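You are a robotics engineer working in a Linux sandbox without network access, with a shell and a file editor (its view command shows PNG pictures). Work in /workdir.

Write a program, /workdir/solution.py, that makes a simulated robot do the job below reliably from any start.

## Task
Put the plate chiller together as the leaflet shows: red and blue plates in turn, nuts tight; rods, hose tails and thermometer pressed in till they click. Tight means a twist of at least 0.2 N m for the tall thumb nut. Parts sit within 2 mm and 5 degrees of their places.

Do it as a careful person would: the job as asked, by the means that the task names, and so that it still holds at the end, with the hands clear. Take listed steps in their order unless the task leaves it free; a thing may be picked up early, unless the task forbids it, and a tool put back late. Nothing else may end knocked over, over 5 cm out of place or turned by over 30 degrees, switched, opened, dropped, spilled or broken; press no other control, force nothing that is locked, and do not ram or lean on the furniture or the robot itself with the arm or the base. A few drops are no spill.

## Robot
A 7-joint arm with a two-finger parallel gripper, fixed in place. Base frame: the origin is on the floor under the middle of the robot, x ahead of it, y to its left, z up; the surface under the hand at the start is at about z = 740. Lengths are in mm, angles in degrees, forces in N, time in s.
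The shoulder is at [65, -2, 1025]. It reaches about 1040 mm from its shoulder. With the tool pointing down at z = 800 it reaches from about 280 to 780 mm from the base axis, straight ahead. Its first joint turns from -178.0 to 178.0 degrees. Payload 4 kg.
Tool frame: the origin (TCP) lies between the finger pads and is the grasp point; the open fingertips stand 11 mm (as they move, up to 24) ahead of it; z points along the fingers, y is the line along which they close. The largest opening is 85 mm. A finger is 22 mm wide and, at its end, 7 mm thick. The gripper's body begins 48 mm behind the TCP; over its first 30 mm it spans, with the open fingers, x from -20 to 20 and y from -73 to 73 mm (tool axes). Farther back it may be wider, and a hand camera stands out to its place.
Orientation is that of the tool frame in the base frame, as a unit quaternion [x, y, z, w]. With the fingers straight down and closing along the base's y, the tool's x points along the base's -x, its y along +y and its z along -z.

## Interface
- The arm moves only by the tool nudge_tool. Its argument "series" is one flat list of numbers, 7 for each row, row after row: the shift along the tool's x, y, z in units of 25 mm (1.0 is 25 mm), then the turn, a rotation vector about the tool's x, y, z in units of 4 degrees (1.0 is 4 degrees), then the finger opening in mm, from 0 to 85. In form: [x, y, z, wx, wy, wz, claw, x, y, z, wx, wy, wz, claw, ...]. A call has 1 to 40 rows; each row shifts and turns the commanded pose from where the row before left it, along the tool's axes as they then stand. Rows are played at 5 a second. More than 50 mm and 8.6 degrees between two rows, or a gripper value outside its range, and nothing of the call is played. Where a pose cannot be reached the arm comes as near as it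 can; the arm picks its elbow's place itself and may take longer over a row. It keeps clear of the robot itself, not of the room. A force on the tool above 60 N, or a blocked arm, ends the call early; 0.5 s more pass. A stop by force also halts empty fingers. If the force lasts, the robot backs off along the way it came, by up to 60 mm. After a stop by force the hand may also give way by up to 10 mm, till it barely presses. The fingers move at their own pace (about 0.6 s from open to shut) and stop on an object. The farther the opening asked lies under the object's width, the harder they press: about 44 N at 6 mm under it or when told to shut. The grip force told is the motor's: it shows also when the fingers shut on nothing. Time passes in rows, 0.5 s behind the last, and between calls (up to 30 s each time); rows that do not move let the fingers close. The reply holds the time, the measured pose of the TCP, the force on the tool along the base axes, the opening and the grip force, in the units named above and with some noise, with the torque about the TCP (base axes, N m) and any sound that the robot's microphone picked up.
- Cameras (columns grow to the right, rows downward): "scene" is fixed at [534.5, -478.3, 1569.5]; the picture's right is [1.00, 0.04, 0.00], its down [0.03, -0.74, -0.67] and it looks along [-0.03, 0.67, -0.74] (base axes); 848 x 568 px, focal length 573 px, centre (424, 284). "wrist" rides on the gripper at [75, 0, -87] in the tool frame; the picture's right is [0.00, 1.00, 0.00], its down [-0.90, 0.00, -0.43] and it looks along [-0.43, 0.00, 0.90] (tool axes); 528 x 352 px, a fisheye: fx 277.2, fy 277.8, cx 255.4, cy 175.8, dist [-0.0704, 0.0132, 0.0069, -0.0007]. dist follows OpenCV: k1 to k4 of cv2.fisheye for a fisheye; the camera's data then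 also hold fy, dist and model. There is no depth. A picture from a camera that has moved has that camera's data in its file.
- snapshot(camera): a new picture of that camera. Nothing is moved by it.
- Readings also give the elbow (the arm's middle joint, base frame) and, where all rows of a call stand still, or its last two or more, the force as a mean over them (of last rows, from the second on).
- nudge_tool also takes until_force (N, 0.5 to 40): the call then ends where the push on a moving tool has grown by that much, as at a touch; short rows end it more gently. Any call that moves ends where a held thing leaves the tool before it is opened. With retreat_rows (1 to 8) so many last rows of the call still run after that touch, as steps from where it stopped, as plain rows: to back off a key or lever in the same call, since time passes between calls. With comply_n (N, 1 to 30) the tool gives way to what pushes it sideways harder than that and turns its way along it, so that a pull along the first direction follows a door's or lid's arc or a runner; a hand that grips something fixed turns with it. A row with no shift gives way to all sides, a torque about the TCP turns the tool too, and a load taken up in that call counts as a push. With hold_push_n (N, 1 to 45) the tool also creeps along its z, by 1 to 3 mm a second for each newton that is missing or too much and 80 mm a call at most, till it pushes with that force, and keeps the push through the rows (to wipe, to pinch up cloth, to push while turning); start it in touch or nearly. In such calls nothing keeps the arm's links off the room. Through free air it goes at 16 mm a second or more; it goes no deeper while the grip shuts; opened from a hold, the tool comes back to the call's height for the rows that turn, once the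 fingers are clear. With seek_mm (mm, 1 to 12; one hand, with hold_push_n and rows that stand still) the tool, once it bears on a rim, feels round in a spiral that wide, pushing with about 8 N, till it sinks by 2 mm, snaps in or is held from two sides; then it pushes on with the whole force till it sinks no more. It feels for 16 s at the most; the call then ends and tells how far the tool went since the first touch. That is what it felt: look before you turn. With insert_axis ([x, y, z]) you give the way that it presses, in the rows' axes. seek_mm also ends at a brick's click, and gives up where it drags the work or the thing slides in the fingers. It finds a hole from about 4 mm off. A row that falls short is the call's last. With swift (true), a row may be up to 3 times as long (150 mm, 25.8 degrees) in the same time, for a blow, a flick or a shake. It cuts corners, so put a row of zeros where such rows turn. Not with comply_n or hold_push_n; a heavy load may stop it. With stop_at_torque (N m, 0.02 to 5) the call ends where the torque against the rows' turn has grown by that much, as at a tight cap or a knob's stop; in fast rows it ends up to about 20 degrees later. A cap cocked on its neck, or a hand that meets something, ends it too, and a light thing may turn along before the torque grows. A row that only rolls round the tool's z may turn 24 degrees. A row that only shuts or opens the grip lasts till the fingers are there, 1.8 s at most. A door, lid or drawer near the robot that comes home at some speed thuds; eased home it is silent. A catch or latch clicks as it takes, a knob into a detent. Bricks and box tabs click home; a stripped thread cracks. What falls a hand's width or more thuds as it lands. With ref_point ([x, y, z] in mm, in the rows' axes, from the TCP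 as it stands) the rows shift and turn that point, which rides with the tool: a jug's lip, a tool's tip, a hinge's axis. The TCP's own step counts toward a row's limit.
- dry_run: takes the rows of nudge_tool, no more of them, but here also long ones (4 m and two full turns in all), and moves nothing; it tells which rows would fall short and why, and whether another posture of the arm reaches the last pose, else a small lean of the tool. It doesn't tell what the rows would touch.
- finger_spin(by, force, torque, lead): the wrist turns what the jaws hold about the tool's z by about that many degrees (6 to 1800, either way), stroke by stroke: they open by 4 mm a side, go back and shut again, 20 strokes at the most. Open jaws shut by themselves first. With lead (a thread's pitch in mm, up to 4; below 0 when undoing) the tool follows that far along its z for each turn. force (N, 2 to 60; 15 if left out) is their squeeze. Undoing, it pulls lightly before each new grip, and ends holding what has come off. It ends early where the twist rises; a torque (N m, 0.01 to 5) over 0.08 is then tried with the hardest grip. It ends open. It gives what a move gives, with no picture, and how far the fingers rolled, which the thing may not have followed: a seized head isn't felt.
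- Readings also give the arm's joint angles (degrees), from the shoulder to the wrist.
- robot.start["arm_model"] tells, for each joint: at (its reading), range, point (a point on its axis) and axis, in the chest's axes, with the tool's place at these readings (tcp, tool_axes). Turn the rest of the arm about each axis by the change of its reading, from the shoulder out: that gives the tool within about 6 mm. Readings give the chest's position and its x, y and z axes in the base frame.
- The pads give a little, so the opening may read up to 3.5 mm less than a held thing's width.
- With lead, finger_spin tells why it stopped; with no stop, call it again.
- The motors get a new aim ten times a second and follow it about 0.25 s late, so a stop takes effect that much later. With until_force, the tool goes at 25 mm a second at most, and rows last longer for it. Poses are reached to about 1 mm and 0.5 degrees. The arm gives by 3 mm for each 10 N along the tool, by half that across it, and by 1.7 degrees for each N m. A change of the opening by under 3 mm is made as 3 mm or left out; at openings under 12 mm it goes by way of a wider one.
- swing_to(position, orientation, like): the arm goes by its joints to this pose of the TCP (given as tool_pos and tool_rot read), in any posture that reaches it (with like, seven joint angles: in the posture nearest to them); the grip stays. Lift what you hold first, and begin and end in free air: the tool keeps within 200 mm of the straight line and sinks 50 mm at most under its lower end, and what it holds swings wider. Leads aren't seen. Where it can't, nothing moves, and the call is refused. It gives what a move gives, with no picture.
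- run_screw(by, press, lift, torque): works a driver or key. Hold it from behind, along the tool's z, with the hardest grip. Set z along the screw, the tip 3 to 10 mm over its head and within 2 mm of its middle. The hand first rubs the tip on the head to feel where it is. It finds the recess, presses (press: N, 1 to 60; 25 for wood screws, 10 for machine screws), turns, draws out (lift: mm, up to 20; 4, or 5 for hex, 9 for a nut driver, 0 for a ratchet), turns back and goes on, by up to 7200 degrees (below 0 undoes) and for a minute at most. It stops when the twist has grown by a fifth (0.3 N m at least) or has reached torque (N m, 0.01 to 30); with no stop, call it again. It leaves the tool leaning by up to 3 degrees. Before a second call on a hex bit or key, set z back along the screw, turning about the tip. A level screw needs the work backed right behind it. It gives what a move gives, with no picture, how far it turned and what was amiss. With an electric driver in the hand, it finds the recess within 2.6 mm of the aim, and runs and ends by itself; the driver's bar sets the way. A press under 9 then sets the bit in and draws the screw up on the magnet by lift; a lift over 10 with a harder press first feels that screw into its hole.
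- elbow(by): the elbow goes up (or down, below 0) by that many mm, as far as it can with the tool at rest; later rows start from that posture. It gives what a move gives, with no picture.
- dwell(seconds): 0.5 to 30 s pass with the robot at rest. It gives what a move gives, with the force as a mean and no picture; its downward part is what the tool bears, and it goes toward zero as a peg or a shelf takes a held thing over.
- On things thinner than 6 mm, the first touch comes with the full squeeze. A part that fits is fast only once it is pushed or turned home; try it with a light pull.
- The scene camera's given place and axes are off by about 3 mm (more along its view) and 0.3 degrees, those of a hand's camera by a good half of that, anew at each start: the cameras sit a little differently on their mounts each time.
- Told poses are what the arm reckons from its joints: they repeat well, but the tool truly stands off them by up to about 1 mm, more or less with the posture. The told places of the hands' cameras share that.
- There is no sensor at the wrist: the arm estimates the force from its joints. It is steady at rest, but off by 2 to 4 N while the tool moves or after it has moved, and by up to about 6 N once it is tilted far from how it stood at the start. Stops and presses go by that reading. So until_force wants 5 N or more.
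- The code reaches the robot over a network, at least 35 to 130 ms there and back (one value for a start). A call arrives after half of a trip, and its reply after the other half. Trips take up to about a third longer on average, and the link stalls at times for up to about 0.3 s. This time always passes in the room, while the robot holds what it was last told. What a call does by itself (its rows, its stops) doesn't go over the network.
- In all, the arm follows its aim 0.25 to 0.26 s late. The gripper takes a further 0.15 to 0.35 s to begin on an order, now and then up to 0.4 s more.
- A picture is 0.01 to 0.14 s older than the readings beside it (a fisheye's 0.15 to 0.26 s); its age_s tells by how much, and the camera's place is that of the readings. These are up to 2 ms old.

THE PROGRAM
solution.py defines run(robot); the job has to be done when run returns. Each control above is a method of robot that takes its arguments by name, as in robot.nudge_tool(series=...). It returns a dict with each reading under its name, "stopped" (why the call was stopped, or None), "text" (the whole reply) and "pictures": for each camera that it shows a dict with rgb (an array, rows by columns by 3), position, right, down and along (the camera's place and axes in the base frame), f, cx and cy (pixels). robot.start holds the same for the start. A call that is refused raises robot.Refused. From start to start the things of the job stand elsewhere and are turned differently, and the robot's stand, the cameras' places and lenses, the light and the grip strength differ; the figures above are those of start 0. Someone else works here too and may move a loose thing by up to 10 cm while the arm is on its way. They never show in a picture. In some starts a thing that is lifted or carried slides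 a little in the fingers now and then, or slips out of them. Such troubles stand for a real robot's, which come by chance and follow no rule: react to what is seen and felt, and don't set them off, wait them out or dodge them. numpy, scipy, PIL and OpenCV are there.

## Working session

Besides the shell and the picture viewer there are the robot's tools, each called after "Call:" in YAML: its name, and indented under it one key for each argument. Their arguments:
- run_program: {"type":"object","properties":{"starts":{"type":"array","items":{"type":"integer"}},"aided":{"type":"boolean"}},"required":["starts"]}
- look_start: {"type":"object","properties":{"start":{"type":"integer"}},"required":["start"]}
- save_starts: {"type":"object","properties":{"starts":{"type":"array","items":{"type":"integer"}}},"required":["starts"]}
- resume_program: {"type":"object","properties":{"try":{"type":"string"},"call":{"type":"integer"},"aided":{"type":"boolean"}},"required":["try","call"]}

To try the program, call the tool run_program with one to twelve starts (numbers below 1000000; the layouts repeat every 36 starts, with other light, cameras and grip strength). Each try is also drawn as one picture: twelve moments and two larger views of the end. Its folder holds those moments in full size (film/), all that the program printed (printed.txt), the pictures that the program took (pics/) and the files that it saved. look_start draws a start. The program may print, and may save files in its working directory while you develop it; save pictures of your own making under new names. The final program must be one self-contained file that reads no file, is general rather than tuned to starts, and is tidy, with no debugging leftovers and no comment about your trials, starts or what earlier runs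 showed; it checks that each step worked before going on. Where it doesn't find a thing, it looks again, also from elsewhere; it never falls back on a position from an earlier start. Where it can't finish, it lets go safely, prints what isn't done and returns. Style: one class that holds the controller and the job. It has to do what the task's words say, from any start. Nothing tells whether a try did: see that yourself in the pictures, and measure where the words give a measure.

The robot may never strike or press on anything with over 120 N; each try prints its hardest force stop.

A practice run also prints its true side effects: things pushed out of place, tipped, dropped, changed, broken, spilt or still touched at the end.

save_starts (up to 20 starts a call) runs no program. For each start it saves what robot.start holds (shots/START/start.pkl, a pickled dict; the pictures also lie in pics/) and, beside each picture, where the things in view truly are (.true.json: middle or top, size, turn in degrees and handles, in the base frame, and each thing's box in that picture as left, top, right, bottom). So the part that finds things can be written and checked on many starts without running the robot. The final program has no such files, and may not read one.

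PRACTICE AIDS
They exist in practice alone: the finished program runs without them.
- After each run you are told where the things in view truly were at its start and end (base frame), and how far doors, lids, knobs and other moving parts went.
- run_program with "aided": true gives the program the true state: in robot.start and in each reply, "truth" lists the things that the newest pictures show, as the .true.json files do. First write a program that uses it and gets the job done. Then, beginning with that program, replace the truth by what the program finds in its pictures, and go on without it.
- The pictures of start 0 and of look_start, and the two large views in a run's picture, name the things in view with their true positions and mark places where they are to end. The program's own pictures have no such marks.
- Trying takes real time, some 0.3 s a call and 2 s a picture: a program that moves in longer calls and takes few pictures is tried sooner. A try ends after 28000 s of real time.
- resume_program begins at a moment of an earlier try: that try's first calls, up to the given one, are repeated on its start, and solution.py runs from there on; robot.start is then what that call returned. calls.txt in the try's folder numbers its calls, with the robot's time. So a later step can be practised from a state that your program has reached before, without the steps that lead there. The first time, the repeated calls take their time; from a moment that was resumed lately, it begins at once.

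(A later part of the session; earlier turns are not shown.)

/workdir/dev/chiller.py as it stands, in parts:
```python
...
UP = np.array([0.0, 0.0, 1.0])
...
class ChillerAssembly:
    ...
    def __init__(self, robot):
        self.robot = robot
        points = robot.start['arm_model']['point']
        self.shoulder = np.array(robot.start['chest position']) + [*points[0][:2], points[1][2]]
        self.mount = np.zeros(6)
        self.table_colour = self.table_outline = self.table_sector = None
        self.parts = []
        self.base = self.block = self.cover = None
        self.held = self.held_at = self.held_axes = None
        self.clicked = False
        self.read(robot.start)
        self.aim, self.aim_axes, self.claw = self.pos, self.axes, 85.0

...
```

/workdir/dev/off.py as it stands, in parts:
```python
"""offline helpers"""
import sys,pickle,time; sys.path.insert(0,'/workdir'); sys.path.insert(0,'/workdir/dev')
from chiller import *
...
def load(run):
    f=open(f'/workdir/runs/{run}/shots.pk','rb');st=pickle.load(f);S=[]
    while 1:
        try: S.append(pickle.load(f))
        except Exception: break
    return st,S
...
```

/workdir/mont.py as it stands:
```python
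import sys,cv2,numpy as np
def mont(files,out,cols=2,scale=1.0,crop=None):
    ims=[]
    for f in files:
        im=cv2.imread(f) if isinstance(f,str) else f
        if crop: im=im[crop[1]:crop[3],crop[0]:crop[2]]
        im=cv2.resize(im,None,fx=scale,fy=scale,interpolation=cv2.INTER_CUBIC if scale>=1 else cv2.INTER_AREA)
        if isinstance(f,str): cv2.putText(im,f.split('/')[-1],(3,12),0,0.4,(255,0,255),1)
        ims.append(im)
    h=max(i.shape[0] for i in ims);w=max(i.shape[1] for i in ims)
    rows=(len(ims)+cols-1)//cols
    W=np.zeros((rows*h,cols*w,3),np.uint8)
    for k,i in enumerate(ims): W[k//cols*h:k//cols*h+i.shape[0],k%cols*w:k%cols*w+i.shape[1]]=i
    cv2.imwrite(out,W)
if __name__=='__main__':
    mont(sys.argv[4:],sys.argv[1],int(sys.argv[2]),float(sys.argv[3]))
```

View /workdir/v/a.png

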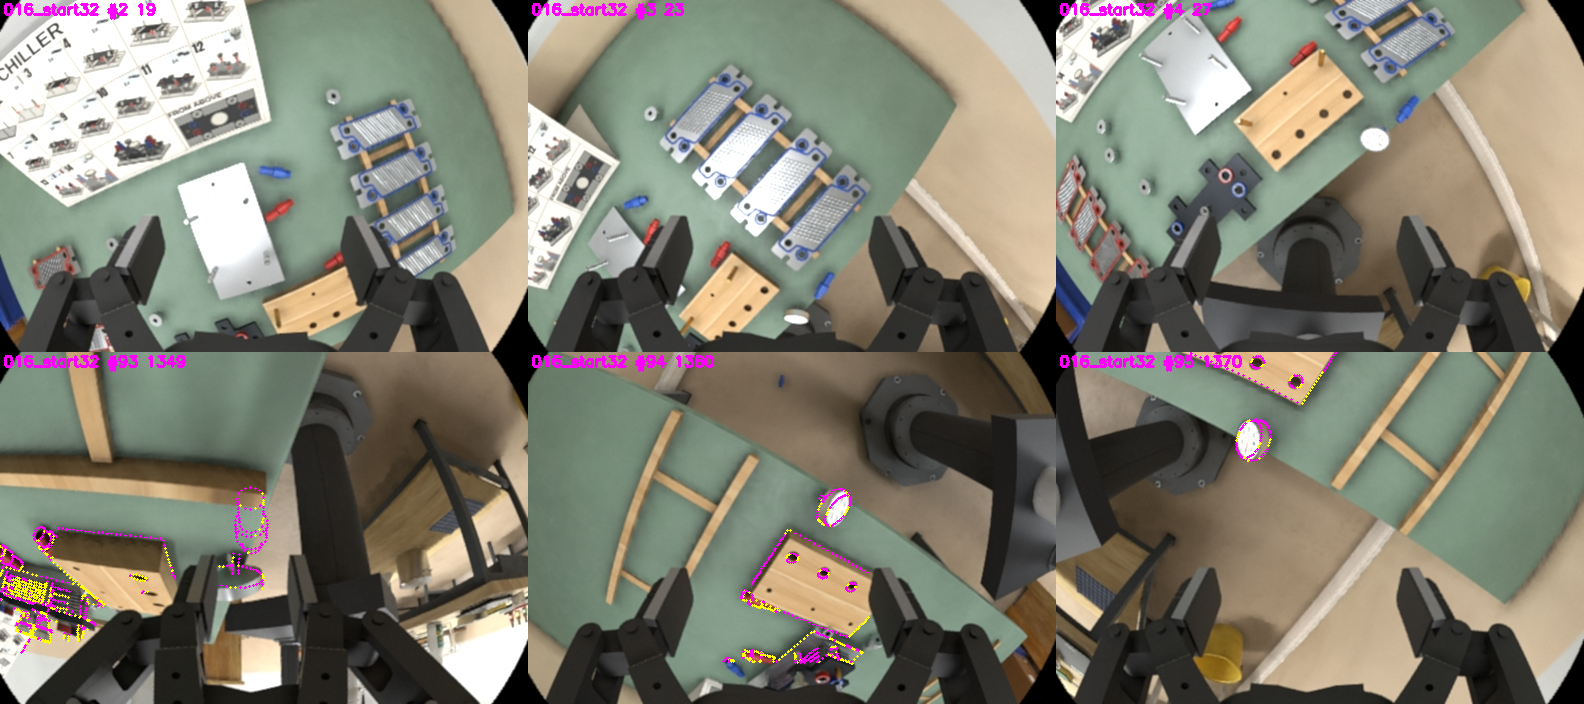

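View /workdir/runs/016_start32/film.png

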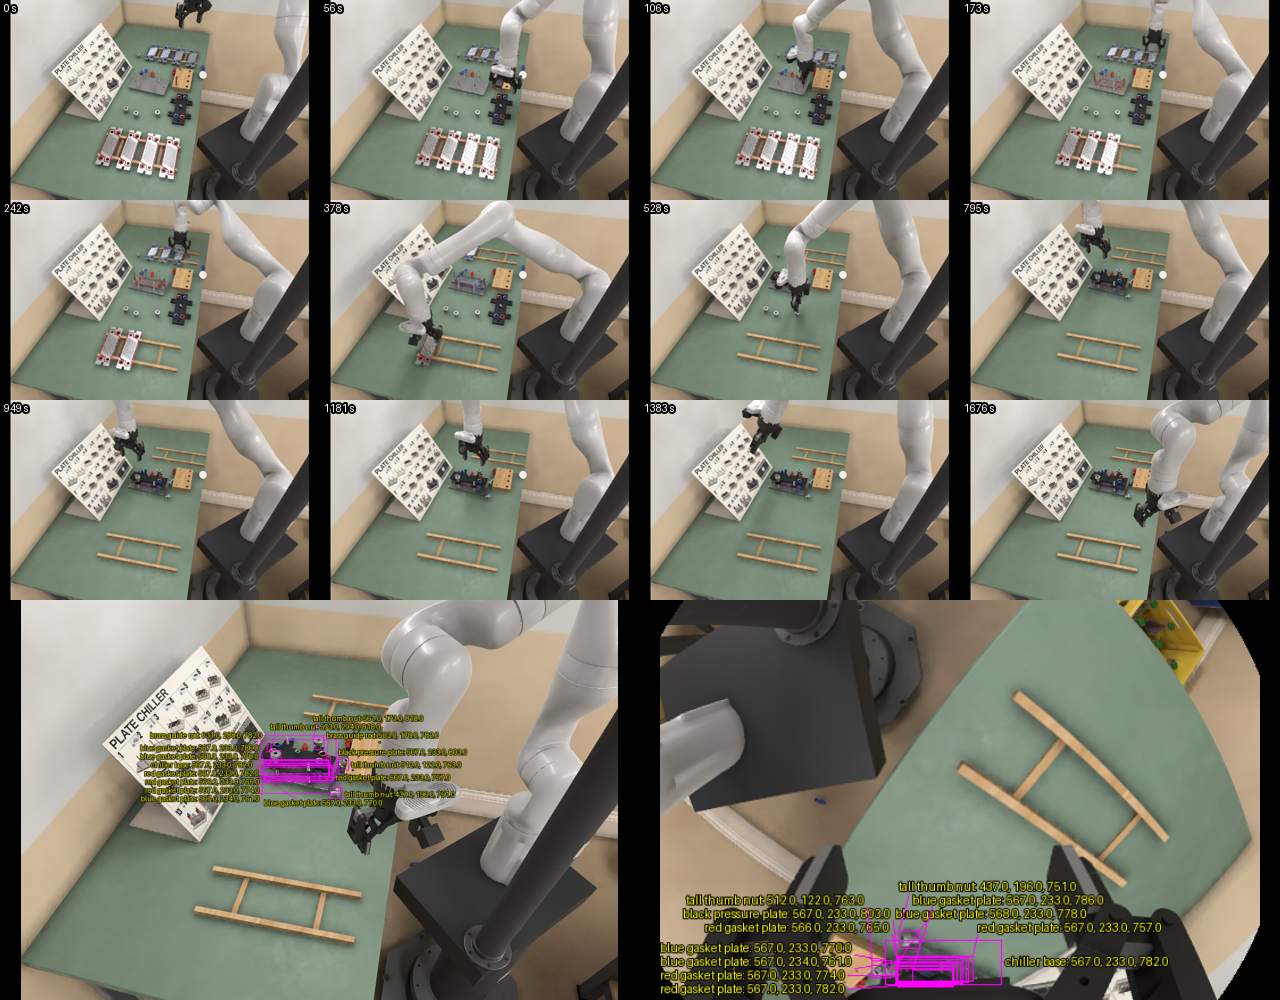

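```bash
cd /workdir/runs; sed -n 125,150p 016_start32/log.txt | cut -c1-200; echo ...;  sed -n 205,232p 016_start32/log.txt | cut -c1-200; grep -A8 "draw_nearer b\|draw_nearer r" 01[456]*/log.txt | grep "draw_nearer\|feel\|>" | cut -c1-220
```

```text
 233.7  install ('plate', 'blue')
 233.7    take blue gasket plate [697.  -55.9 754. ] y133.2 t0.0 m0.61 lean 0 open 60 cost 7.1
 239.4     travel: [697.2 -55.4 811.8] e[ 0.2  0.5 -0.1] j[ 40. -36. -22.]
 241.0     feel: short 0.1 at [697.4 -55.9 790. ] e[ 0.4 -0.   0.1] ()
 242.1     confirm: #23 True blue gasket plate [695.7 -57.5 754. ] y133.4 t0.0 m0.74
 244.3     feel: short 0.2 at [696.5 -57.1 771.4] e[0.8 0.4 0.2] ()
 246.7     feel: short 0.9 at [696.8 -57.1 763.1] e[1.1 0.4 0.9] ()
 249.6    take: open 55.9 F30 at [-0.1 -0.   8.9]
 249.6       DROP blue gasket plate [697.  -57.3 774.4] y133.3 t0.2 m0.74 row 1 of 6
 253.2       !! move the blue gasket plate was let fall [696.2 -57.8 880.5] [ 10.2  56.8  41.2  53.9 -34.   79.4 -24. ]
 255.5    search blue gasket plate [696.1 -57.8 871.7] y133.3 t0.2 m0.74
 258.9       swing: [ -5.   52.3   0.2  51.1   0.1  76.7 -41.5]
 262.3      travel: [696.9 -52.8 947.7] e[ 0.3 -0.3 -0.6] j[ 11.  -8. -87.]
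 271.9      travel: [695.8 -63.5 948. ] e[ 0.2 -0.3 -0.3] j[-23.  18.  82.]
 273.0     find_anywhere: blue gasket plate [694.  -57.8 754.7] y133.8 t0.1 m0.62 views [24, 25] cpu 29
 273.0    search: #25 blue gasket plate [694.  -57.8 754.7] y133.8 t0.1 m0.62
 273.0    take blue gasket plate [694.  -57.8 754.7] y133.8 t0.1 m0.62 lean 0 open 60 cost 7.1
 282.0     travel: [693.2 -57.4 812.6] e[-0.7  0.4  0. ] j[  4.  -4. -39.]
 283.6     feel: short 0.3 at [693.6 -57.6 790.9] e[-0.3  0.2  0.3] ()
 284.7     confirm: #26 True blue gasket plate [693.9 -57.7 754.7] y133.8 t0.1 m0.74
 287.1     feel: short 0.1 at [693.2 -57.8 771.3] e[-0.7 -0.1  0.1] ()
 289.5     feel: short 0.4 at [693.2 -57.7 763.3] e[-0.7 -0.   0.4] ()
 292.3    take: open 55.6 F31 at [-0.1 -0.  10.1]
 297.8     travel: [566.1 233.  849.6] e[ 0.2 -0.   1.5] j[-17.  14.   6.]
 298.9     sight_hold: #27 at [ 0.2 -0.4 10.6] m0.70 tilt 0.6
 298.9      confirm: #27 True base [566.1 232.8 740. ] y40.8 t0.0 m0.58
...
 405.1    lies_right: True d[-0.4 -0.5 -0.3] red gasket plate [565.3 232.4 779.9] y40.9 t0.8 m0.71
 405.1  install: done cpu 31 wall 853
 405.1  install ('plate', 'blue')
 405.1    draw_nearer blue gasket plate [822.1  61.5 754. ] y133.3 t0.0 m0.67
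 408.6      travel: [764.   56.2 879.8] e[ 0.  -0.6  0.4] j[ 26. -24.   5.]
 409.7     confirm: #38 True blue gasket plate [823.8  61.8 754. ] y133.4 t0.0 m0.71
 413.1      swing: [ 4.8 67.   1.6 19.3 -1.4 93.8  0.4]
 416.5     travel: [854.2  90.5 804.6] e[ 0.  -0.   0.1] j[-10.  -6.  45.]
 418.4     feel: short 0.2 at [853.5  90.8 774.7] e[-0.7  0.3  0.2] ()
 422.9     feel: short 0.0 at [785.1  25.3 775.2] e[-0.   0.   0.7] (10.0, 5.0)
 423.8          > [789.1  28.2 781.2] F [0.3, -1.4, 2.2] g 60.1 ['heard: thud']
 424.6          > [788.5  29.1 811. ] F [-0.1, -0.9, 0.4] g 60.1 ['heard: thud']
 424.6    draw_nearer: blue gasket plate [761.3   2.7 754. ] y133.4 t0.0 m0.71
 424.6    take blue gasket plate [761.3   2.7 754. ] y133.4 t0.0 m0.71 lean 0 open 60 cost 7.2
 430.4     travel: [761.5   2.6 812.5] e[ 0.2 -0.1  0.6] j[ 12. -11. -43.]
 432.0     feel: short 0.1 at [760.7   2.3 790. ] e[-0.6 -0.4  0.1] ()
 433.1     confirm: #39 True blue gasket plate [760.5   2.2 754. ] y133.5 t0.0 m0.71
 435.2     feel: short 0.7 at [760.7   1.8 771.9] e[ 0.2 -0.4  0.7] ()
 437.7     feel: short 0.5 at [759.7   1.9 762.7] e[-0.8 -0.3  0.5] ()
 440.6    take: open 55.6 F31 at [-0.2 -0.   8.7]
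 440.6      DROP blue gasket plate [760.4   1.7 774.1] y133.4 t0.3 m0.71 row 22 of 24
 448.1      !! travel the blue gasket plate was let fall [565.4 232.  847.7] [20.8 44.2 -6.8 79.   5.7 56.9 11.8]
 450.7    search blue gasket plate [565.3 232.7 838.6] y-139.4 t0.2 m0.71
 456.5      travel: [563.6 238.4 948.1] e[ 0.6  0.7 -0.2] j[ 19. -12. -81.]
 466.0      travel: [568.  228.8 948. ] e[ 0.5  1.  -0.3] j[-24.  16.  79.]
 467.1     find_anywhere: blue gasket plate [571.8 229.8 802.3] y-143.6 t11.8 m0.62 views [40, 41] cpu 34
 467.1    search: #41 blue gasket plate [571.8 229.8 802.3] y-143.6 t11.8 m0.62
 467.1    take blue gasket plate [571.8 229.8 802.3] y-143.6 t11.8 m0.62 lean 12 open 60 cost 10.2
014_start0/log.txt: 379.8    draw_nearer blue gasket plate [786.3  54.4 754. ] y133.7 t0.0 m0.67
014_start0/log.txt- 394.1     feel: short -0.5 at [815.7  85.8 773.5] e[-0.2  0.  -0.5]
014_start0/log.txt- 398.6     feel: short 0.7 at [748.   20.3 774.4] e[0.6 0.4 0.4]
014_start0/log.txt- 400.3    draw_nearer: blue gasket plate [722.8  -3.7 754. ] y133.9 t0.0 m0.75
014_start13/log.txt: 302.9    draw_nearer blue gasket plate [804.1  18.6 754. ] y127.5 t0.0 m0.61
014_start13/log.txt- 316.6     feel: short -0.7 at [834.2  42.1 774.1] e[ 0.1  0.2 -0.7]
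014_start13/log.txt- 321.0     feel: short -0.0 at [758.7 -15.9 774. ] e[-0.1  0.1 -0.8]
014_start13/log.txt- 322.6    draw_nearer: blue gasket plate [734.4 -34.7 754. ] y127.5 t0.0 m0.72
014_start13/log.txt: 386.9    draw_nearer blue gasket plate [872.8  70.6 754. ] y127.6 t0.0 m0.56
014_start13/log.txt- 395.0    draw_nearer: blue gasket plate [872.8  70.6 754. ] y127.6 t0.0 m0.08
014_start13/log.txt: 405.1    draw_nearer blue gasket plate [854.8  55.8 754. ] y127.2 t0.0 m0.75
014_start13/log.txt- 415.3     feel: short -0.1 at [886.3  79.4 774.7] e[-0.1 -0.3 -0.1]
014_start13/log.txt- 423.3     feel: short -1.6 at [741.1 -30.9 775.7] e[-1.2 -1.2  0.9]
014_start13/log.txt- 424.9    draw_nearer: blue gasket plate [716.5 -49.3 754. ] y127.2 t0.0 m0.73
014_start21/log.txt: 357.5    draw_nearer blue gasket plate [797.3  61.7 754. ] y150.6 t0.0 m0.67
014_start21/log.txt- 374.1     feel: short 0.7 at [816.3  93.  775.5] e[0.8 0.2 0.7]
014_start21/log.txt- 378.9     feel: short -0.3 at [768.9   9.7 774.9] e[-0.1 -0.3  0.1]
014_start21/log.txt- 380.8    draw_nearer: blue gasket plate [753.8 -17.  754. ] y150.7 t0.0 m0.73
014_start21/log.txt: 453.1    draw_nearer blue gasket plate [839.4 136.6 754. ] y150.8 t0.0 m0.70
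014_start21/log.txt- 461.4    draw_nearer: blue gasket plate [839.4 136.6 754. ] y150.8 t0.0 m0.05
014_start21/log.txt: 471.7    draw_nearer blue gasket plate [833.3 124.1 754. ] y150.6 t0.0 m0.78
014_start21/log.txt- 482.8     feel: short 0.1 at [853.3 159.5 774.9] e[0.2 0.6 0.1]
014_start21/log.txt- 491.6     feel: short -1.2 at [762.6   0.7 774.7] e[-1.5 -0.6 -0.1]
014_start21/log.txt- 493.4    draw_nearer: blue gasket plate [748.4 -26.6 754. ] y150.6 t0.0 m0.73
016_start10/log.txt: 312.5    draw_nearer red gasket plate [216.  676.8 754. ] y128.9 t0.0 m0.76
016_start10/log.txt- 320.4     !! draw_nearer there is no way to grip the gasket plate [212.3 656.3 878.7] [80.  59.8 10.3 39.1 -8.7 81.7  3.2]
016_start10/log.txt: 375.4    draw_nearer red gasket plate [215.6 676.2 752.9] y128.9 t1.7 m0.66
016_start10/log.txt- 383.0    draw_nearer: red gasket plate [215.6 676.2 752.9] y128.9 t1.7 m0.09
016_start10/log.txt: 398.4    draw_nearer red gasket plate [239.7 696.  752.8] y131.9 t0.9 m0.67
016_start10/log.txt- 406.0     !! draw_nearer there is no way to grip the gasket plate [234.5 675.1 878.7] [75.6 65.9  0.7 25.7 -0.5 88.6  0.5]
016_start25/log.txt: 526.4    draw_nearer blue gasket plate [854.9  64.1 754. ] y120.8 t0.0 m0.78
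016_start25/log.txt- 540.0     feel: short -0.4 at [887.9  84.3 774.4] e[ 0.3  0.4 -0.4] ()
016_start25/log.txt- 547.9     feel: short -1.3 at [731.1  -9.5 775.9] e[-1.  -0.8  1.1] (10.0, 5.0)
016_start25/log.txt- 549.5    draw_nearer: blue gasket plate [704.6 -25.1 754. ] y120.8 t0.0 m0.74
016_start26/log.txt: 354.2    draw_nearer red gasket plate [325.  762.2 754. ] y154.1 t0.0 m0.74
016_start26/log.txt- 366.7     feel: short -1.2 at [341.6 798.4 773.6] e[-1.2 -0.2 -1.2] ()
016_start26/log.txt- 374.6     feel: short -1.9 at [262.4 634.3 774.4] e[-1.5 -1.4 -0.4] (10.0, 5.0)
016_start26/log.txt- 376.4    draw_nearer: red gasket plate [249.7 606.3 754. ] y154.1 t0.0 m0.75
016_start26/log.txt: 414.9    draw_nearer blue gasket plate [781.9 157.3 754. ] y140.2 t0.0 m0.76
016_start26/log.txt- 428.7     feel: short -0.2 at [810.  191.  773.8] e[ 0.1 -0.2 -0.2] ()
016_start26/log.txt- 433.1     feel: short 0.3 at [749.6 118.2 774.4] e[0.2 0.3 0.4] (10.0, 5.0)
016_start26/log.txt- 434.7    draw_nearer: blue gasket plate [727.4  91.4 754. ] y140.4 t0.0 m0.74
016_start3/log.txt: 454.8    draw_nearer blue gasket plate [831.9  91.6 754. ] y135.7 t0.0 m0.63
016_start3/log.txt- 468.8     feel: short -0.4 at [860.6 121.2 774.1] e[-0.2 -0.5 -0.4] ()
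016_start3/log.txt- 476.8     feel: short 0.6 at [734.9  -7.5 773.7] e[ 0.4  0.5 -0.8] (10.0, 5.0)
016_start3/log.txt- 478.3    draw_nearer: blue gasket plate [712.1 -31.  754. ] y135.8 t0.0 m0.70
016_start30/log.txt: 289.3    draw_nearer red gasket plate [262.7 729.7 754. ] y139.4 t0.0 m0.71
016_start30/log.txt- 304.2     feel: short 0.4 at [285.8 757.7 774.7] e[-0.3  0.4  0.4] ()
016_start30/log.txt- 308.8     feel: short 0.4 at [223.9 686.1 775.7] e[-0.2  0.7  1.4] (10.0, 5.0)
016_start30/log.txt- 310.5    draw_nearer: red gasket plate [206.5 665.1 754. ] y139.2 t0.0 m0.75
016_start30/log.txt: 422.5    draw_nearer red gasket plate [318.5 794.9 754. ] y139.4 t0.0 m0.77
016_start30/log.txt- 436.1     feel: short 0.4 at [342.8 823.4 775.1] e[ 0.1 -0.4  0.4] ()
016_start30/log.txt- 444.3     feel: short -1.3 at [223.5 685.9 775.2] e[-1.1 -0.8  0.5] (10.0, 5.0)
016_start30/log.txt- 446.0    draw_nearer: red gasket plate [205.  663.9 754. ] y139.3 t0.0 m0.77
016_start30/log.txt: 523.1    draw_nearer blue gasket plate [738.8 258.  754. ] y145.6 t0.0 m0.71
016_start30/log.txt- 535.5     feel: short -0.6 at [763.6 295.  773.4] e[-0.1  0.7 -0.6] ()
016_start30/log.txt- 540.1     feel: short 0.1 at [710.  216.  773.2] e[-0.2  0.2 -0.8] (10.0, 5.0)
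016_start30/log.txt- 541.8    draw_nearer: blue gasket plate [690.6 187.  754. ] y145.7 t0.0 m0.76
016_start32/log.txt: 405.1    draw_nearer blue gasket plate [822.1  61.5 754. ] y133.3 t0.0 m0.67
016_start32/log.txt- 418.4     feel: short 0.2 at [853.5  90.8 774.7] e[-0.7  0.3  0.2] ()
016_start32/log.txt- 422.9     feel: short 0.0 at [785.1  25.3 775.2] e[-0.   0.   0.7] (10.0, 5.0)
016_start32/log.txt- 423.8          > [789.1  28.2 781.2] F [0.3, -1.4, 2.2] g 60.1 ['heard: thud']
016_start32/log.txt- 424.6          > [788.5  29.1 811. ] F [-0.1, -0.9, 0.4] g 60.1 ['heard: thud']
016_start34/log.txt: 715.7    draw_nearer blue gasket plate [778.6 148.3 754. ] y141.5 t0.0 m0.73
016_start34/log.txt- 730.8     feel: short -0.1 at [801.  177.4 774.2] e[ 0.   0.1 -0.1] ()
016_start34/log.txt- 735.4     feel: short 0.3 at [742.  103.1 775.8] e[-0.   0.4  1.5] (10.0, 5.0)
016_start34/log.txt- 736.9    draw_nearer: blue gasket plate [725.3  81.6 754. ] y141.7 t0.0 m0.73
016_start34/log.txt: 812.0    draw_nearer blue gasket plate [832.2 215.5 754. ] y141.4 t0.0 m0.72
016_start34/log.txt- 825.8     feel: short -0.5 at [854.  241.9 774.3] e[ 0.4  0.1 -0.5] ()
016_start34/log.txt- 833.8     feel: short -1.0 at [740.8  99.  776. ] e[-0.1 -1.2  1.2] (10.0, 5.0)
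016_start34/log.txt- 835.4    draw_nearer: blue gasket plate [721.1  75.4 754. ] y141.5 t0.0 m0.73
```

```bash
cd /workdir; ls runs/016_start32/film runs/016_start32/pics | head -30; cat > /tmp/a.py <<'E'
import sys;sys.path.insert(0,'/workdir/dev')
from off import *
ims=[]
for run in ['014_start0','014_start13','014_start21','016_start25','016_start26','016_start3','016_start30','016_start32','016_start34']:
    f=sorted(glob.glob(f'/workdir/runs/{run}/film/*scene*'))or sorted(glob.glob(f'/workdir/runs/{run}/film/*'))
    a,b=cv2.imread(f[0]),cv2.imread(f[-1])
    im=cv2.addWeighted(a,.5,cv2.resize(b,a.shape[1::-1]),.5,0);cv2.putText(im,run,(3,20),0,.7,(255,0,255),2);ims.append(cv2.resize(im,None,fx=.7,fy=.7))
mont(ims,'/workdir/v/a.png',3)
E
python3 /tmp/a.py
```

```text
runs/016_start32/film:
00_0s.png
01_56s.png
02_106s.png
03_173s.png
04_242s.png
05_378s.png
06_528s.png
07_795s.png
08_949s.png
09_1181s.png
10_1383s.png
11_1676s.png

runs/016_start32/pics:
000_scene.json
000_scene.png
000_wrist.json
000_wrist.png
005_wrist.json
005_wrist.png
009_wrist.json
009_wrist.png
013_wrist.json
013_wrist.png
016_wrist.json
016_wrist.png
020_wrist.json
020_wrist.png
023_wrist.jsonTraceback (most recent call last):
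  File "/tmp/a.py", line 6, in <module>
    a,b=cv2.imread(f[0]),cv2.imread(f[-1])
                   ~^^^
IndexError: list index out of range
```

View /workdir/v/a.png

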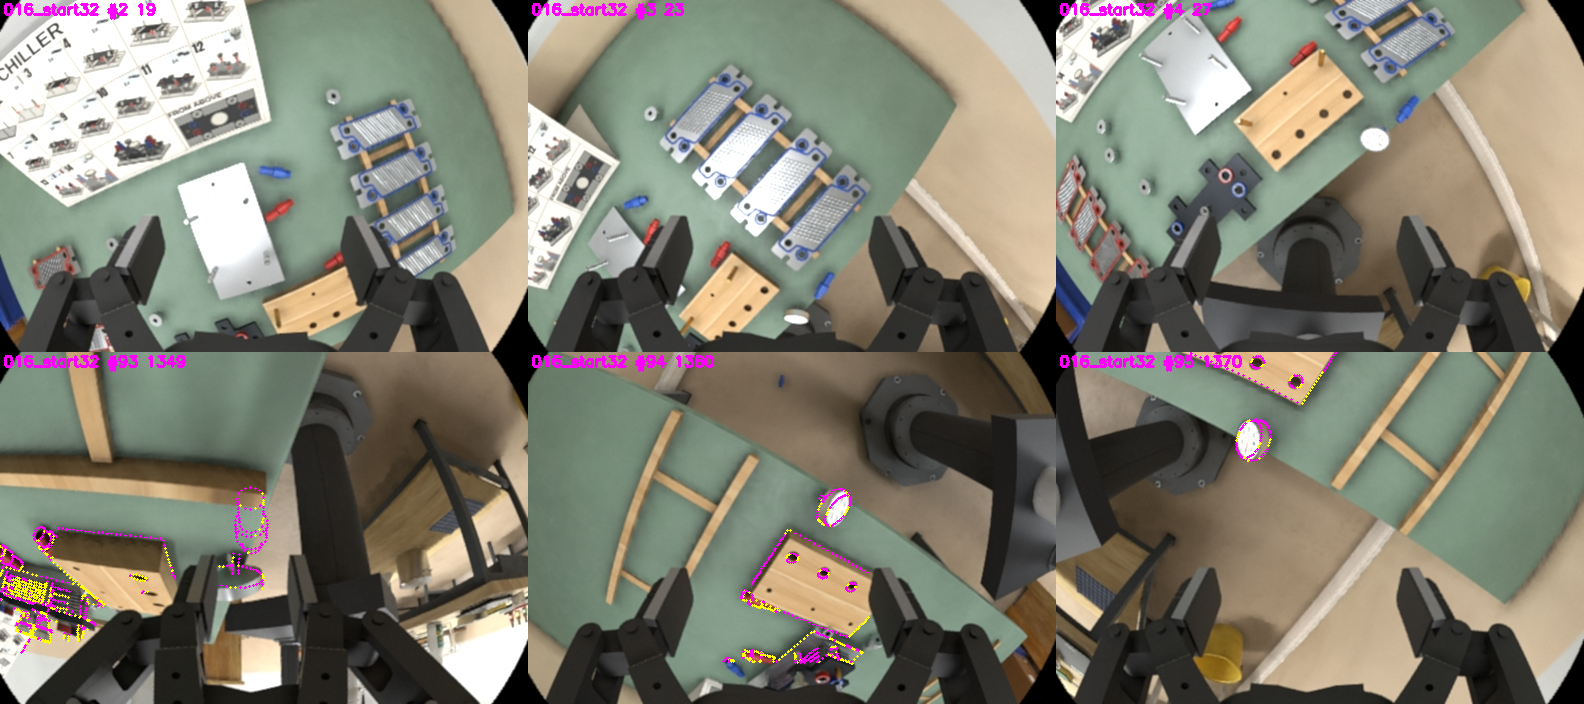

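```bash
cd /workdir; sed -i "s/    a,b=cv2/    if not f: print(run,'no film');continue\n    a,b=cv2/" /tmp/a.py; python3 /tmp/a.py
```

```text
016_start30 no film
```

View /workdir/v/a.png

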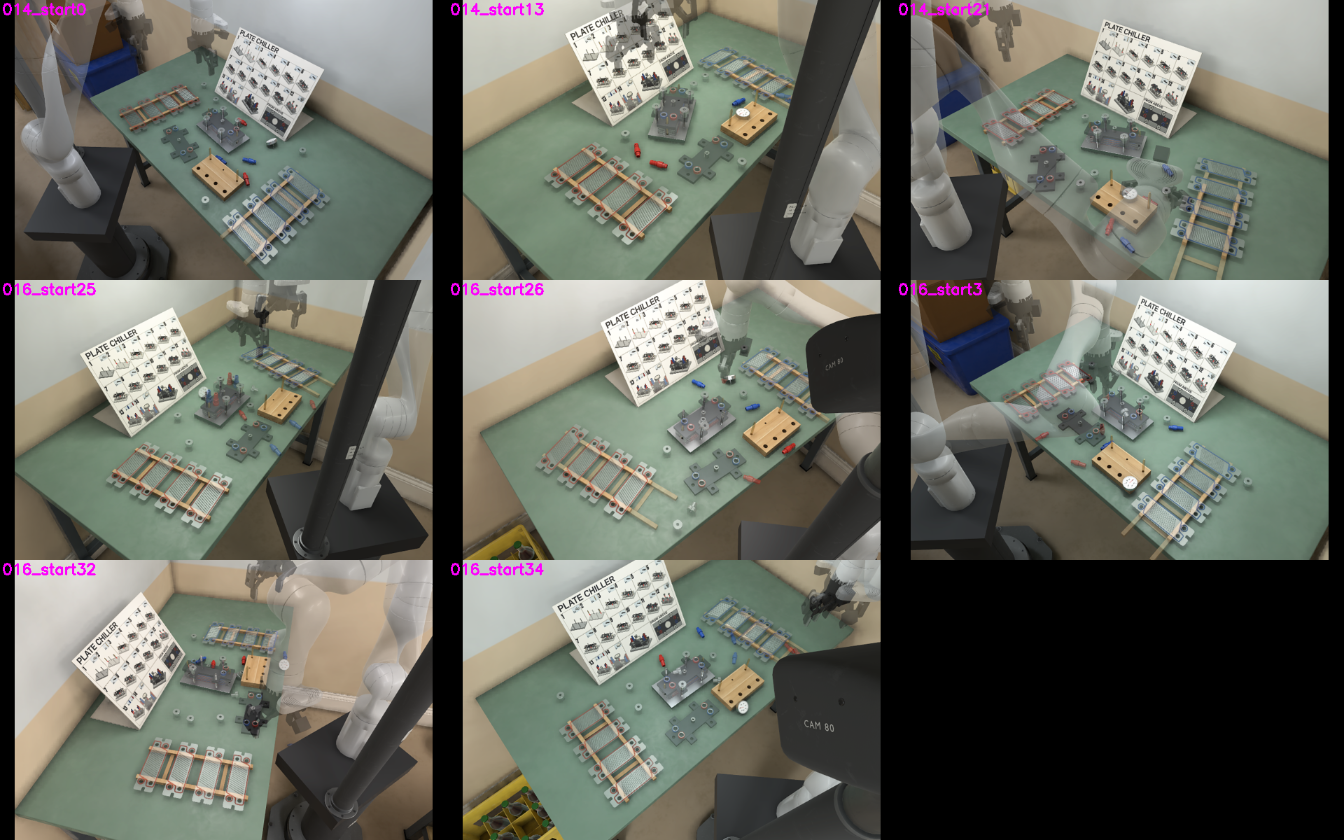

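```bash
cd /workdir; cat > /tmp/a.py <<'E'
import sys;sys.path.insert(0,'/workdir/dev')
from off import *
ims=[]
for run in ['014_start0','014_start13','014_start21','016_start25','016_start26','016_start3','016_start32','016_start34']:
    st,S=load(run);c=st['pictures']['scene']
    f=sorted(glob.glob(f'/workdir/runs/{run}/film/*'));im=cv2.imread(f[-1]).astype(np.float32)
    k=next(i for i,s in enumerate(S) if any(p.kind=='rack' for p in s['state']['parts']))
    wood=np.clip(np.log((im[...,2]+8)/(im[...,1]+8))/.1,0,1)
    def pr(P):
        x,y,z=((P-c['position'])@np.array([c['right'],c['down'],c['along']]).T).T
        return np.stack([x,y],-1)*c['f']/z[:,None]+[c['cx'],c['cy']]
    for r in [p for p in S[k]['state']['parts'] if p.kind=='rack']:
        way=r.axes[:,1]*np.sign(r.axes[:,1]@(np.array([60,0,0])-r.pos))
        x,y=np.meshgrid(np.arange(-300,260.),np.arange(-90,90.))
        P=r.pos+14*UP-x.reshape(-1,1)*way*-1*-1+y.reshape(-1,1)*r.axes[:,0]
        m=pr(P).reshape(*x.shape,2).astype(np.float32)*im.shape[1]/848
        o=cv2.remap(im,m,None,cv2.INTER_CUBIC).clip(0,255).astype(np.uint8)
        for t in(-170,-86,0,86,170): cv2.line(o,(t+300,0),(t+300,25),(255,0,255),1)
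        cv2.putText(o,run+' '+r.colour,(3,170),0,.5,(255,255,255),1)
        if any('draw_nearer '+r.colour in l for l in open(f'/workdir/runs/{run}/log.txt')): ims.append(o)
mont(ims,'/workdir/v/a.png',3)
E
python3 /tmp/a.py
```

```text
(no output)
```

View /workdir/v/a.png

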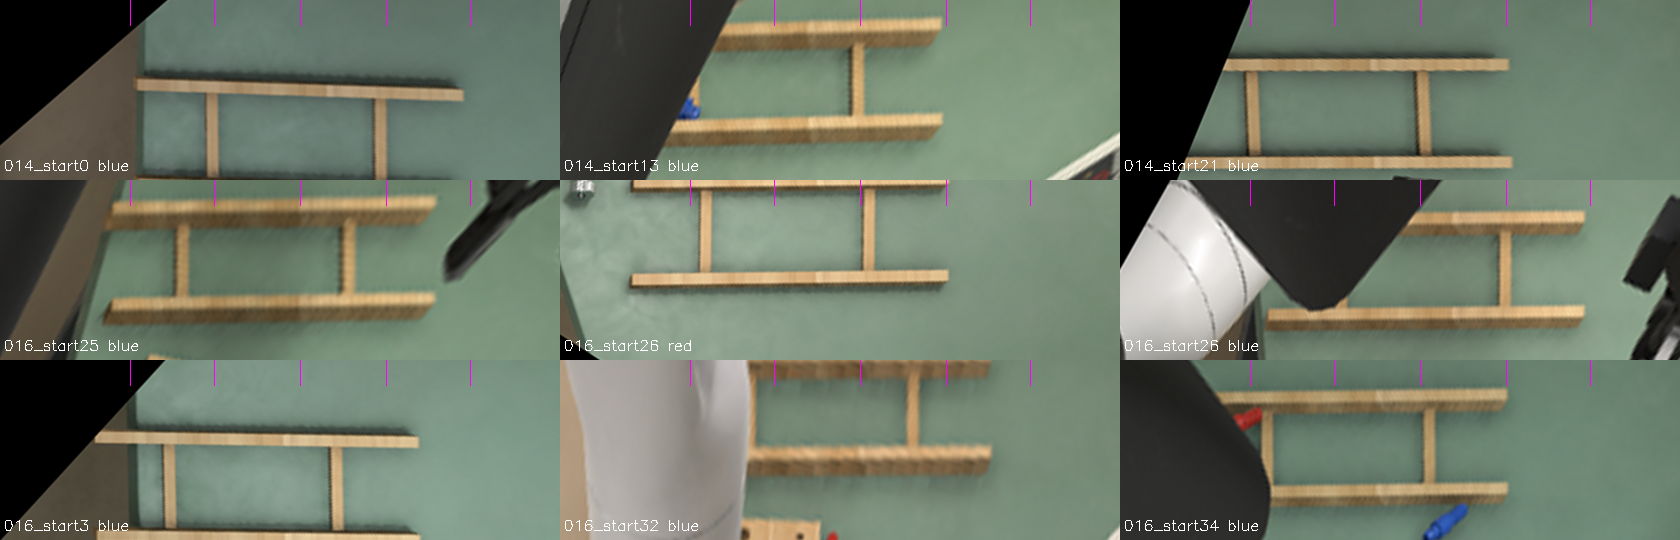

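```bash
cd /workdir/runs; for r in 3 26 18 34; do echo "== $r"; grep -n -B7 -m2 "did not get where" 016_start$r/log.txt | cut -c1-260; done
```

```text
== 3
495-1097.3     feel: short 1.0 at [356.5 275.7 794.3] e[-1.5  0.4  1. ] ()
496-1099.6    take: open 13.6 F32 at [ 1.7 -0.  54.3]
497-1101.4      swing: [  -2.2   50.1  -79.7  104.9 -128.2  -73.1  124.3]
498-1104.4          > [573.2 269.6 912.1] F [-1.1, 0.0, 1.4] g 13.6 ['out of reach, approached as far as the arm can: row 8 (row 8: joint 7 at its end (1 is at the shoulder)']
499-1105.3          > [570.4 269.5 941.1] F [-0.6, 0.3, 0.6] g 13.6 ['out of reach, approached as far as the arm can: row 2 (row 2: joint 6, 7 at its end (1 is at the shoulder)']
500-1106.2            > [570.7 268.7 943.3] F [1.0, 0.7, 0.7] g 13.6 ['out of reach, approached as far as the arm can: row 1 (row 1: joint 6, 7 at its end (1 is at the shoulder)']
501-1107.0            > [571.5 268.8 942.9] F [1.3, 1.3, 0.1] g 13.6 ['out of reach, approached as far as the arm can: row 1 (row 1: joint 6, 7 at its end (1 is at the shoulder)']
502:1107.0        !! move the hand did not get where it was sent [571.5 268.8 942.9] [   3.8   79.8 -115.    63.7  -88.  -117.5  175.6]
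503-1108.9      swing: [   3.9   78.3 -115.4   62.9  -89.  -118.   175.5]
504-1109.9          > [569.9 268.5 957.9] F [0.7, 0.5, -0.5] g 13.6 ['out of reach, approached as far as the arm can: row 2 (row 2: joint 6, 7 at its end (1 is at the shoulder)']
505-1111.4            > [569.9 268.5 957.8] F [0.6, 0.4, -0.7] g 13.6 ['out of reach, approached as far as the arm can: row 1 (row 1: joint 6, 7 at its end (1 is at the shoulder)']
506-1112.2            > [569.9 268.5 957.8] F [0.6, 0.6, -0.7] g 13.6 ['out of reach, approached as far as the arm can: row 1 (row 1: joint 6, 7 at its end (1 is at the shoulder)']
507:1112.2        !! move the hand did not get where it was sent [569.9 268.5 957.8] [   3.9   78.3 -115.4   62.9  -89.  -118.   175.5]
== 26
510-1727.9     feel: short -0.3 at [334.7 301.2 793. ] e[ 0.1  0.6 -0.3] ()
511-1730.3    take: open 13.6 F50 at [-0.5  0.  53. ]
512-1732.1      swing: [   7.1   38.7  -63.   105.4 -140.6  -61.2  135.5]
513-1734.9          > [509.  315.3 890.7] F [0.5, -1.7, -0.5] g 13.6 ['out of reach, approached as far as the arm can: row 7 (row 7: joint 7 at its end (1 is at the shoulder)']
514-1735.9          > [507.2 315.2 941.5] F [0.5, 0.2, -1.0] g 13.6 ['out of reach, approached as far as the arm can: row 2 (row 2: joint 6, 7 at its end (1 is at the shoulder)']
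515-1736.8            > [507.2 315.1 941.3] F [0.5, 0.1, -1.0] g 13.6 ['out of reach, approached as far as the arm can: row 1 (row 1: joint 6, 7 at its end (1 is at the shoulder)']
516-1737.6            > [506.7 315.1 942.2] F [0.8, 0.1, -1.7] g 13.6 ['out of reach, approached as far as the arm can: row 1 (row 1: joint 6, 7 at its end (1 is at the shoulder)']
517:1737.6        !! move the hand did not get where it was sent [506.7 315.1 942.2] [   7.8   80.5 -116.2   72.5  -91.5 -117.7  175.4]
518-1739.5      swing: [   8.    78.9 -116.4   72.   -92.3 -118.2  175.3]
519-1740.7          > [505.3 314.8 956.2] F [0.5, -2.2, -2.2] g 13.6 ['out of reach, approached as far as the arm can: row 2 (row 2: joint 6, 7 at its end (1 is at the shoulder)']
520-1742.4            > [505.6 313.8 956.3] F [0.6, -2.3, -1.8] g 13.6 ['out of reach, approached as far as the arm can: row 1 (row 1: joint 6, 7 at its end (1 is at the shoulder)']
521-1743.2            > [506.2 312.7 955.4] F [0.2, 0.1, -1.0] g 13.6 ['out of reach, approached as far as the arm can: row 1 (row 1: joint 6, 7 at its end (1 is at the shoulder)']
522:1743.2        !! move the hand did not get where it was sent [506.2 312.7 955.4] [   7.6   79.1 -116.5   71.8  -92.6 -118.2  175.4]
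== 18
95- 284.1     travel: [586.7 360.1 800.2] e[ 0.2 -0.4 -0.6] j[17. 28. 64.]
96- 285.7     feel: short -0.3 at [595.5 347.1 785.4] e[-0.3 -0.9  0.2] ()
97- 286.8     confirm: #23 True guide rod [631.8 298.4 744. ] y126.5 t90.0 m0.45
98- 290.6          > [605.5 334.6 764.5] F [-2.5, 0.2, 0.1] g 24.4 ['stopped in row 9: touch']
99- 290.6     feel: short 3.0 at [605.5 334.6 764.5] e[-0.5  1.3  2.8] (5.0, 3.0)
100- 293.1    take: open 7.6 F48 at [-17.8  -0.   46.9]
101- 302.6      swing: [  1.5  48.2  -2.6  69.  -40.1  83.7 122.5]
102: 305.1       !! move the hand did not get where it was sent [564.5 230.7 827.3] [  0.8  57.9  -3.4  73.1 -41.4  73.2 132.3]
103- 310.4      swing: [  0.8  48.1  -3.9  69.1 -39.1  83.1 122.1]
104: 312.9       !! move the hand did not get where it was sent [565.5 228.3 825.6] [  0.8  58.2  -3.2  72.7 -41.1  73.5 131.9]
== 34
108- 329.6     feel: short -0.6 at [593.2 372.2 782.3] e[-0.  -0.2 -0.7] ()
109- 330.7     confirm: #25 True guide rod [632.9 319.7 744. ] y126.6 t90.0 m0.62
110- 334.1          > [604.6 357.5 763.8] F [-0.1, 0.2, -0.1] g 24.4 ['stopped in row 9: touch']
111- 334.1     feel: short 3.4 at [604.6 357.5 763.8] e[-1.3  1.3  3. ] (5.0, 3.0)
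112- 336.4    take: open 7.6 F46 at [-15.4   0.   49.3]
113- 343.1          > [541.2 262.5 831.2] F [-2.6, 1.3, 21.4] g 7.6 ['heard: snap']
114- 345.8      swing: [  5.6  39.7  -2.4  82.4 -41.3  69.4 115.7]
115: 348.1       !! move the hand did not get where it was sent [542.  260.  828.4] [  4.1  50.6  -4.6  86.9 -44.9  58.1 127. ]
116- 353.4      swing: [  5.7  39.4  -2.2  82.8 -41.5  69.1 115.9]
117: 355.8       !! move the hand did not get where it was sent [542.  259.5 827. ] [  3.9  50.4  -4.8  87.5 -45.1  57.3 127.5]
```

```bash
cd /workdir/runs; grep -n -B8 -A3 "met something beside" 016_start34/log.txt | cut -c1-220 | head -60; grep -c . 016_start34/log.txt; grep -n "not where it was" 016_*/log.txt | cut -c1-150
```

```text
643-2046.9    plan_turn: to [632.4 -28.7 766. ] lean 0 width 18 cpu 411
644-2046.9    take red hose tail [614.1 -85.7 749. ] y24.6 t90.0 m0.55 lean 0 open 34 cost 0.6
645-2055.5      swing: [-5.3 44.8 -0.4 57.3  0.2 78.2 90.6]
646-2059.3     travel: [632.5 -77.2 816.2] e[-0.6 -0.2  0. ] j[ 14. -12.  41.]
647-2060.9     feel: short -0.2 at [632.7 -76.9 794. ] e[-0.4  0.1 -0.2] ()
648-2061.9     confirm: #130 True red hose tail [613.5 -86.6 749. ] y25.0 t90.0 m0.49
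649-2064.4          > [632.8 -77.7 776.9] F [1.4, -2.5, 0.9] g 34.4 ['stopped in row 5: touch']
650-2064.4     feel: short 10.9 at [632.8 -77.7 776.9] e[ 0.2  0.  10.9] ()
651:2064.4     !! take the fingers met something beside the red hose tail [632.8 -77.7 776.9] [ -1.1  52.4  12.7  76.9 -12.7  52.   41.6]
652-2066.4    search red hose tail [613.5 -86.6 749. ] y25.0 t90.0 m0.49
653-2073.0      travel: [637.2 -70.1 947.3] e[-0.1  0.4 -1. ] j[ 43. -30. -71.]
654-2077.6       swing: [ -6.2  41.3   1.7  63.9  -1.1  74.8 -89.6]
--
658-2086.8    plan_turn: to [632.4 -28.6 766. ] lean 0 width 18 cpu 414
659-2086.8    take red hose tail [614.4 -85.3 749. ] y24.2 t90.0 m0.56 lean 0 open 34 cost 0.6
660-2092.7      swing: [-7.8 41.4  0.7 63.9 -0.5 74.7 90.9]
661-2096.9     travel: [633.7 -76.8 815.4] e[ 0.2 -0.1 -0.8] j[ 13. -11.  40.]
662-2098.4     feel: short -0.5 at [633.6 -77.1 793.7] e[ 0.1 -0.4 -0.5] ()
663-2099.5     confirm: #133 True red hose tail [613.8 -86.6 749. ] y25.3 t90.0 m0.54
664-2102.2          > [633.3 -77.7 777. ] F [-0.3, -0.6, 2.7] g 34.4 ['stopped in row 5: touch']
665-2102.2     feel: short 11.0 at [633.3 -77.7 777. ] e[ 0.5 -0.  11. ] ()
666:2102.2     !! take the fingers met something beside the red hose tail [633.3 -77.7 777. ] [ -1.   52.4  12.8  76.8 -12.7  52.   42.1]
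667-2104.2    search red hose tail [613.8 -86.6 749. ] y25.3 t90.0 m0.54
668-2111.0      travel: [637.3 -70.4 947.6] e[-0.3 -0.  -0.7] j[ 43. -30. -71.]
669-2115.6       swing: [ -6.4  41.5   1.6  63.5  -1.2  75.2 -89.5]
--
673-2124.9    plan_turn: to [632.4 -28.7 766. ] lean 0 width 18 cpu 419
674-2124.9    take red hose tail [614.4 -85.5 749. ] y24.3 t90.0 m0.53 lean 0 open 34 cost 0.6
675-2133.2      swing: [-7.8 41.6  0.7 63.4 -0.5 75.2 91.2]
676-2137.0     travel: [633.6 -77.  815.7] e[ 0.  -0.2 -0.5] j[ 13. -11.  40.]
677-2138.6     feel: short -0.1 at [633.6 -76.8 794.1] e[ 0.   0.  -0.1] ()
678-2139.6     confirm: #136 True red hose tail [614.5 -86.2 749. ] y24.9 t90.0 m0.49
679-2142.2          > [634.2 -77.1 776.8] F [0.0, -1.0, 0.9] g 34.4 ['stopped in row 5: touch']
680-2142.2     feel: short 10.8 at [634.2 -77.1 776.8] e[ 0.6  0.3 10.8] ()
681:2142.2     !! take the fingers met something beside the red hose tail [634.2 -77.1 776.8] [ -0.9  52.3  12.7  77.1 -12.7  51.5  41.6]
682:2142.2  !! GIVEN UP tail the fingers met something beside the red hose tail
683-2147.3  END cpu 419
683
016_start10/log.txt:135: 293.7     !! take the red gasket plate is not where it was [211.5 684.9 810. ] [80.3 60.6 -2.6 51.6 12.7 60.5 42.3]
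016_start18/log.txt:65: 178.1     !! take the guide rod is not where it was [508.4  85.1 865. ] [ 23.7  32.3  19.5 100.4 -13.6  49.7  16.6]
016_start18/log.txt:113: 330.5     !! take the guide rod is not where it was [608.4 224.7 848.4] [ 38.3  51.2  33.1  69.8 -27.   66.8  19.2]
016_start18/log.txt:152: 461.3     !! take the guide rod is not where it was [546.4  97.8 834.1] [  7.2  61.1  25.5  62.9 -41.7  97.9 -22.1]
016_start25/log.txt:368: 763.2     !! take the thumb nut is not where it was [586.2 155.8 801.7] [ 24.4  47.2  14.4  83.4 -13.8  51.   69.3]
016_start25/log.txt:449:1192.7     !! take the blue hose tail is not where it was [270.5 208.2 794.2] [ 81.3  50.9 -17.9 141.8  83.8  61.5 -16.5]
016_start25/log.txt:621:1666.4     !! take the red hose tail is not where it was [376.9 393.9 796.7] [62.  59.4 -8.4 68.6 31.9 81.  32.1]
016_start26/log.txt:246: 514.6     !! take the thumb nut is not where it was [119.8 386.9 803.2] [ 62.5  35.7 -26.3 115.1  27.1  35.1 -32.1]
016_start27/log.txt:466:1207.8     !! take the blue hose tail is not where it was [537.5 179.8 794.1] [19.6 43.8 -1.7 91.8  2.  44.5 35. ]
016_start32/log.txt:388:1042.0     !! take the thumb nut is not where it was [581.5 351.3 793.2] [  75.9   93.9   51.    42.4   22.    84.5 -132.9]
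016_start32/log.txt:445:1349.2     !! take the blue hose tail is not where it was [ 536.2 -123.6  796.8] [ -8.8  67.5  30.   53.1 -30.3 100.7   0.1]
016_start34/log.txt:126: 372.2     !! take the guide rod is not where it was [634.5 276.4 849. ] [ 37.8  56.4  30.   56.6 -25.5  72.7  17. ]
016_start34/log.txt:636:2024.0     !! take the red hose tail is not where it was [657.5 -50.4 794.6] [  1.9  53.6  14.1  70.2 -13.5  58.   50.6]
016_start6/log.txt:93: 200.8     !! take the guide rod is not where it was [545.8 264.4 786.8] [ -5.4  51.3 -37.3 121.8 -19.9 -24.6  52.8]
016_start6/log.txt:176: 510.4     !! take the guide rod is not where it was [702.1 134.1 832.2] [38.1 47.9 22.2 95.2 49.9 16.8 85.8]
016_start6/log.txt:177: 510.4  !! GIVEN UP rod the guide rod is not where it was
```

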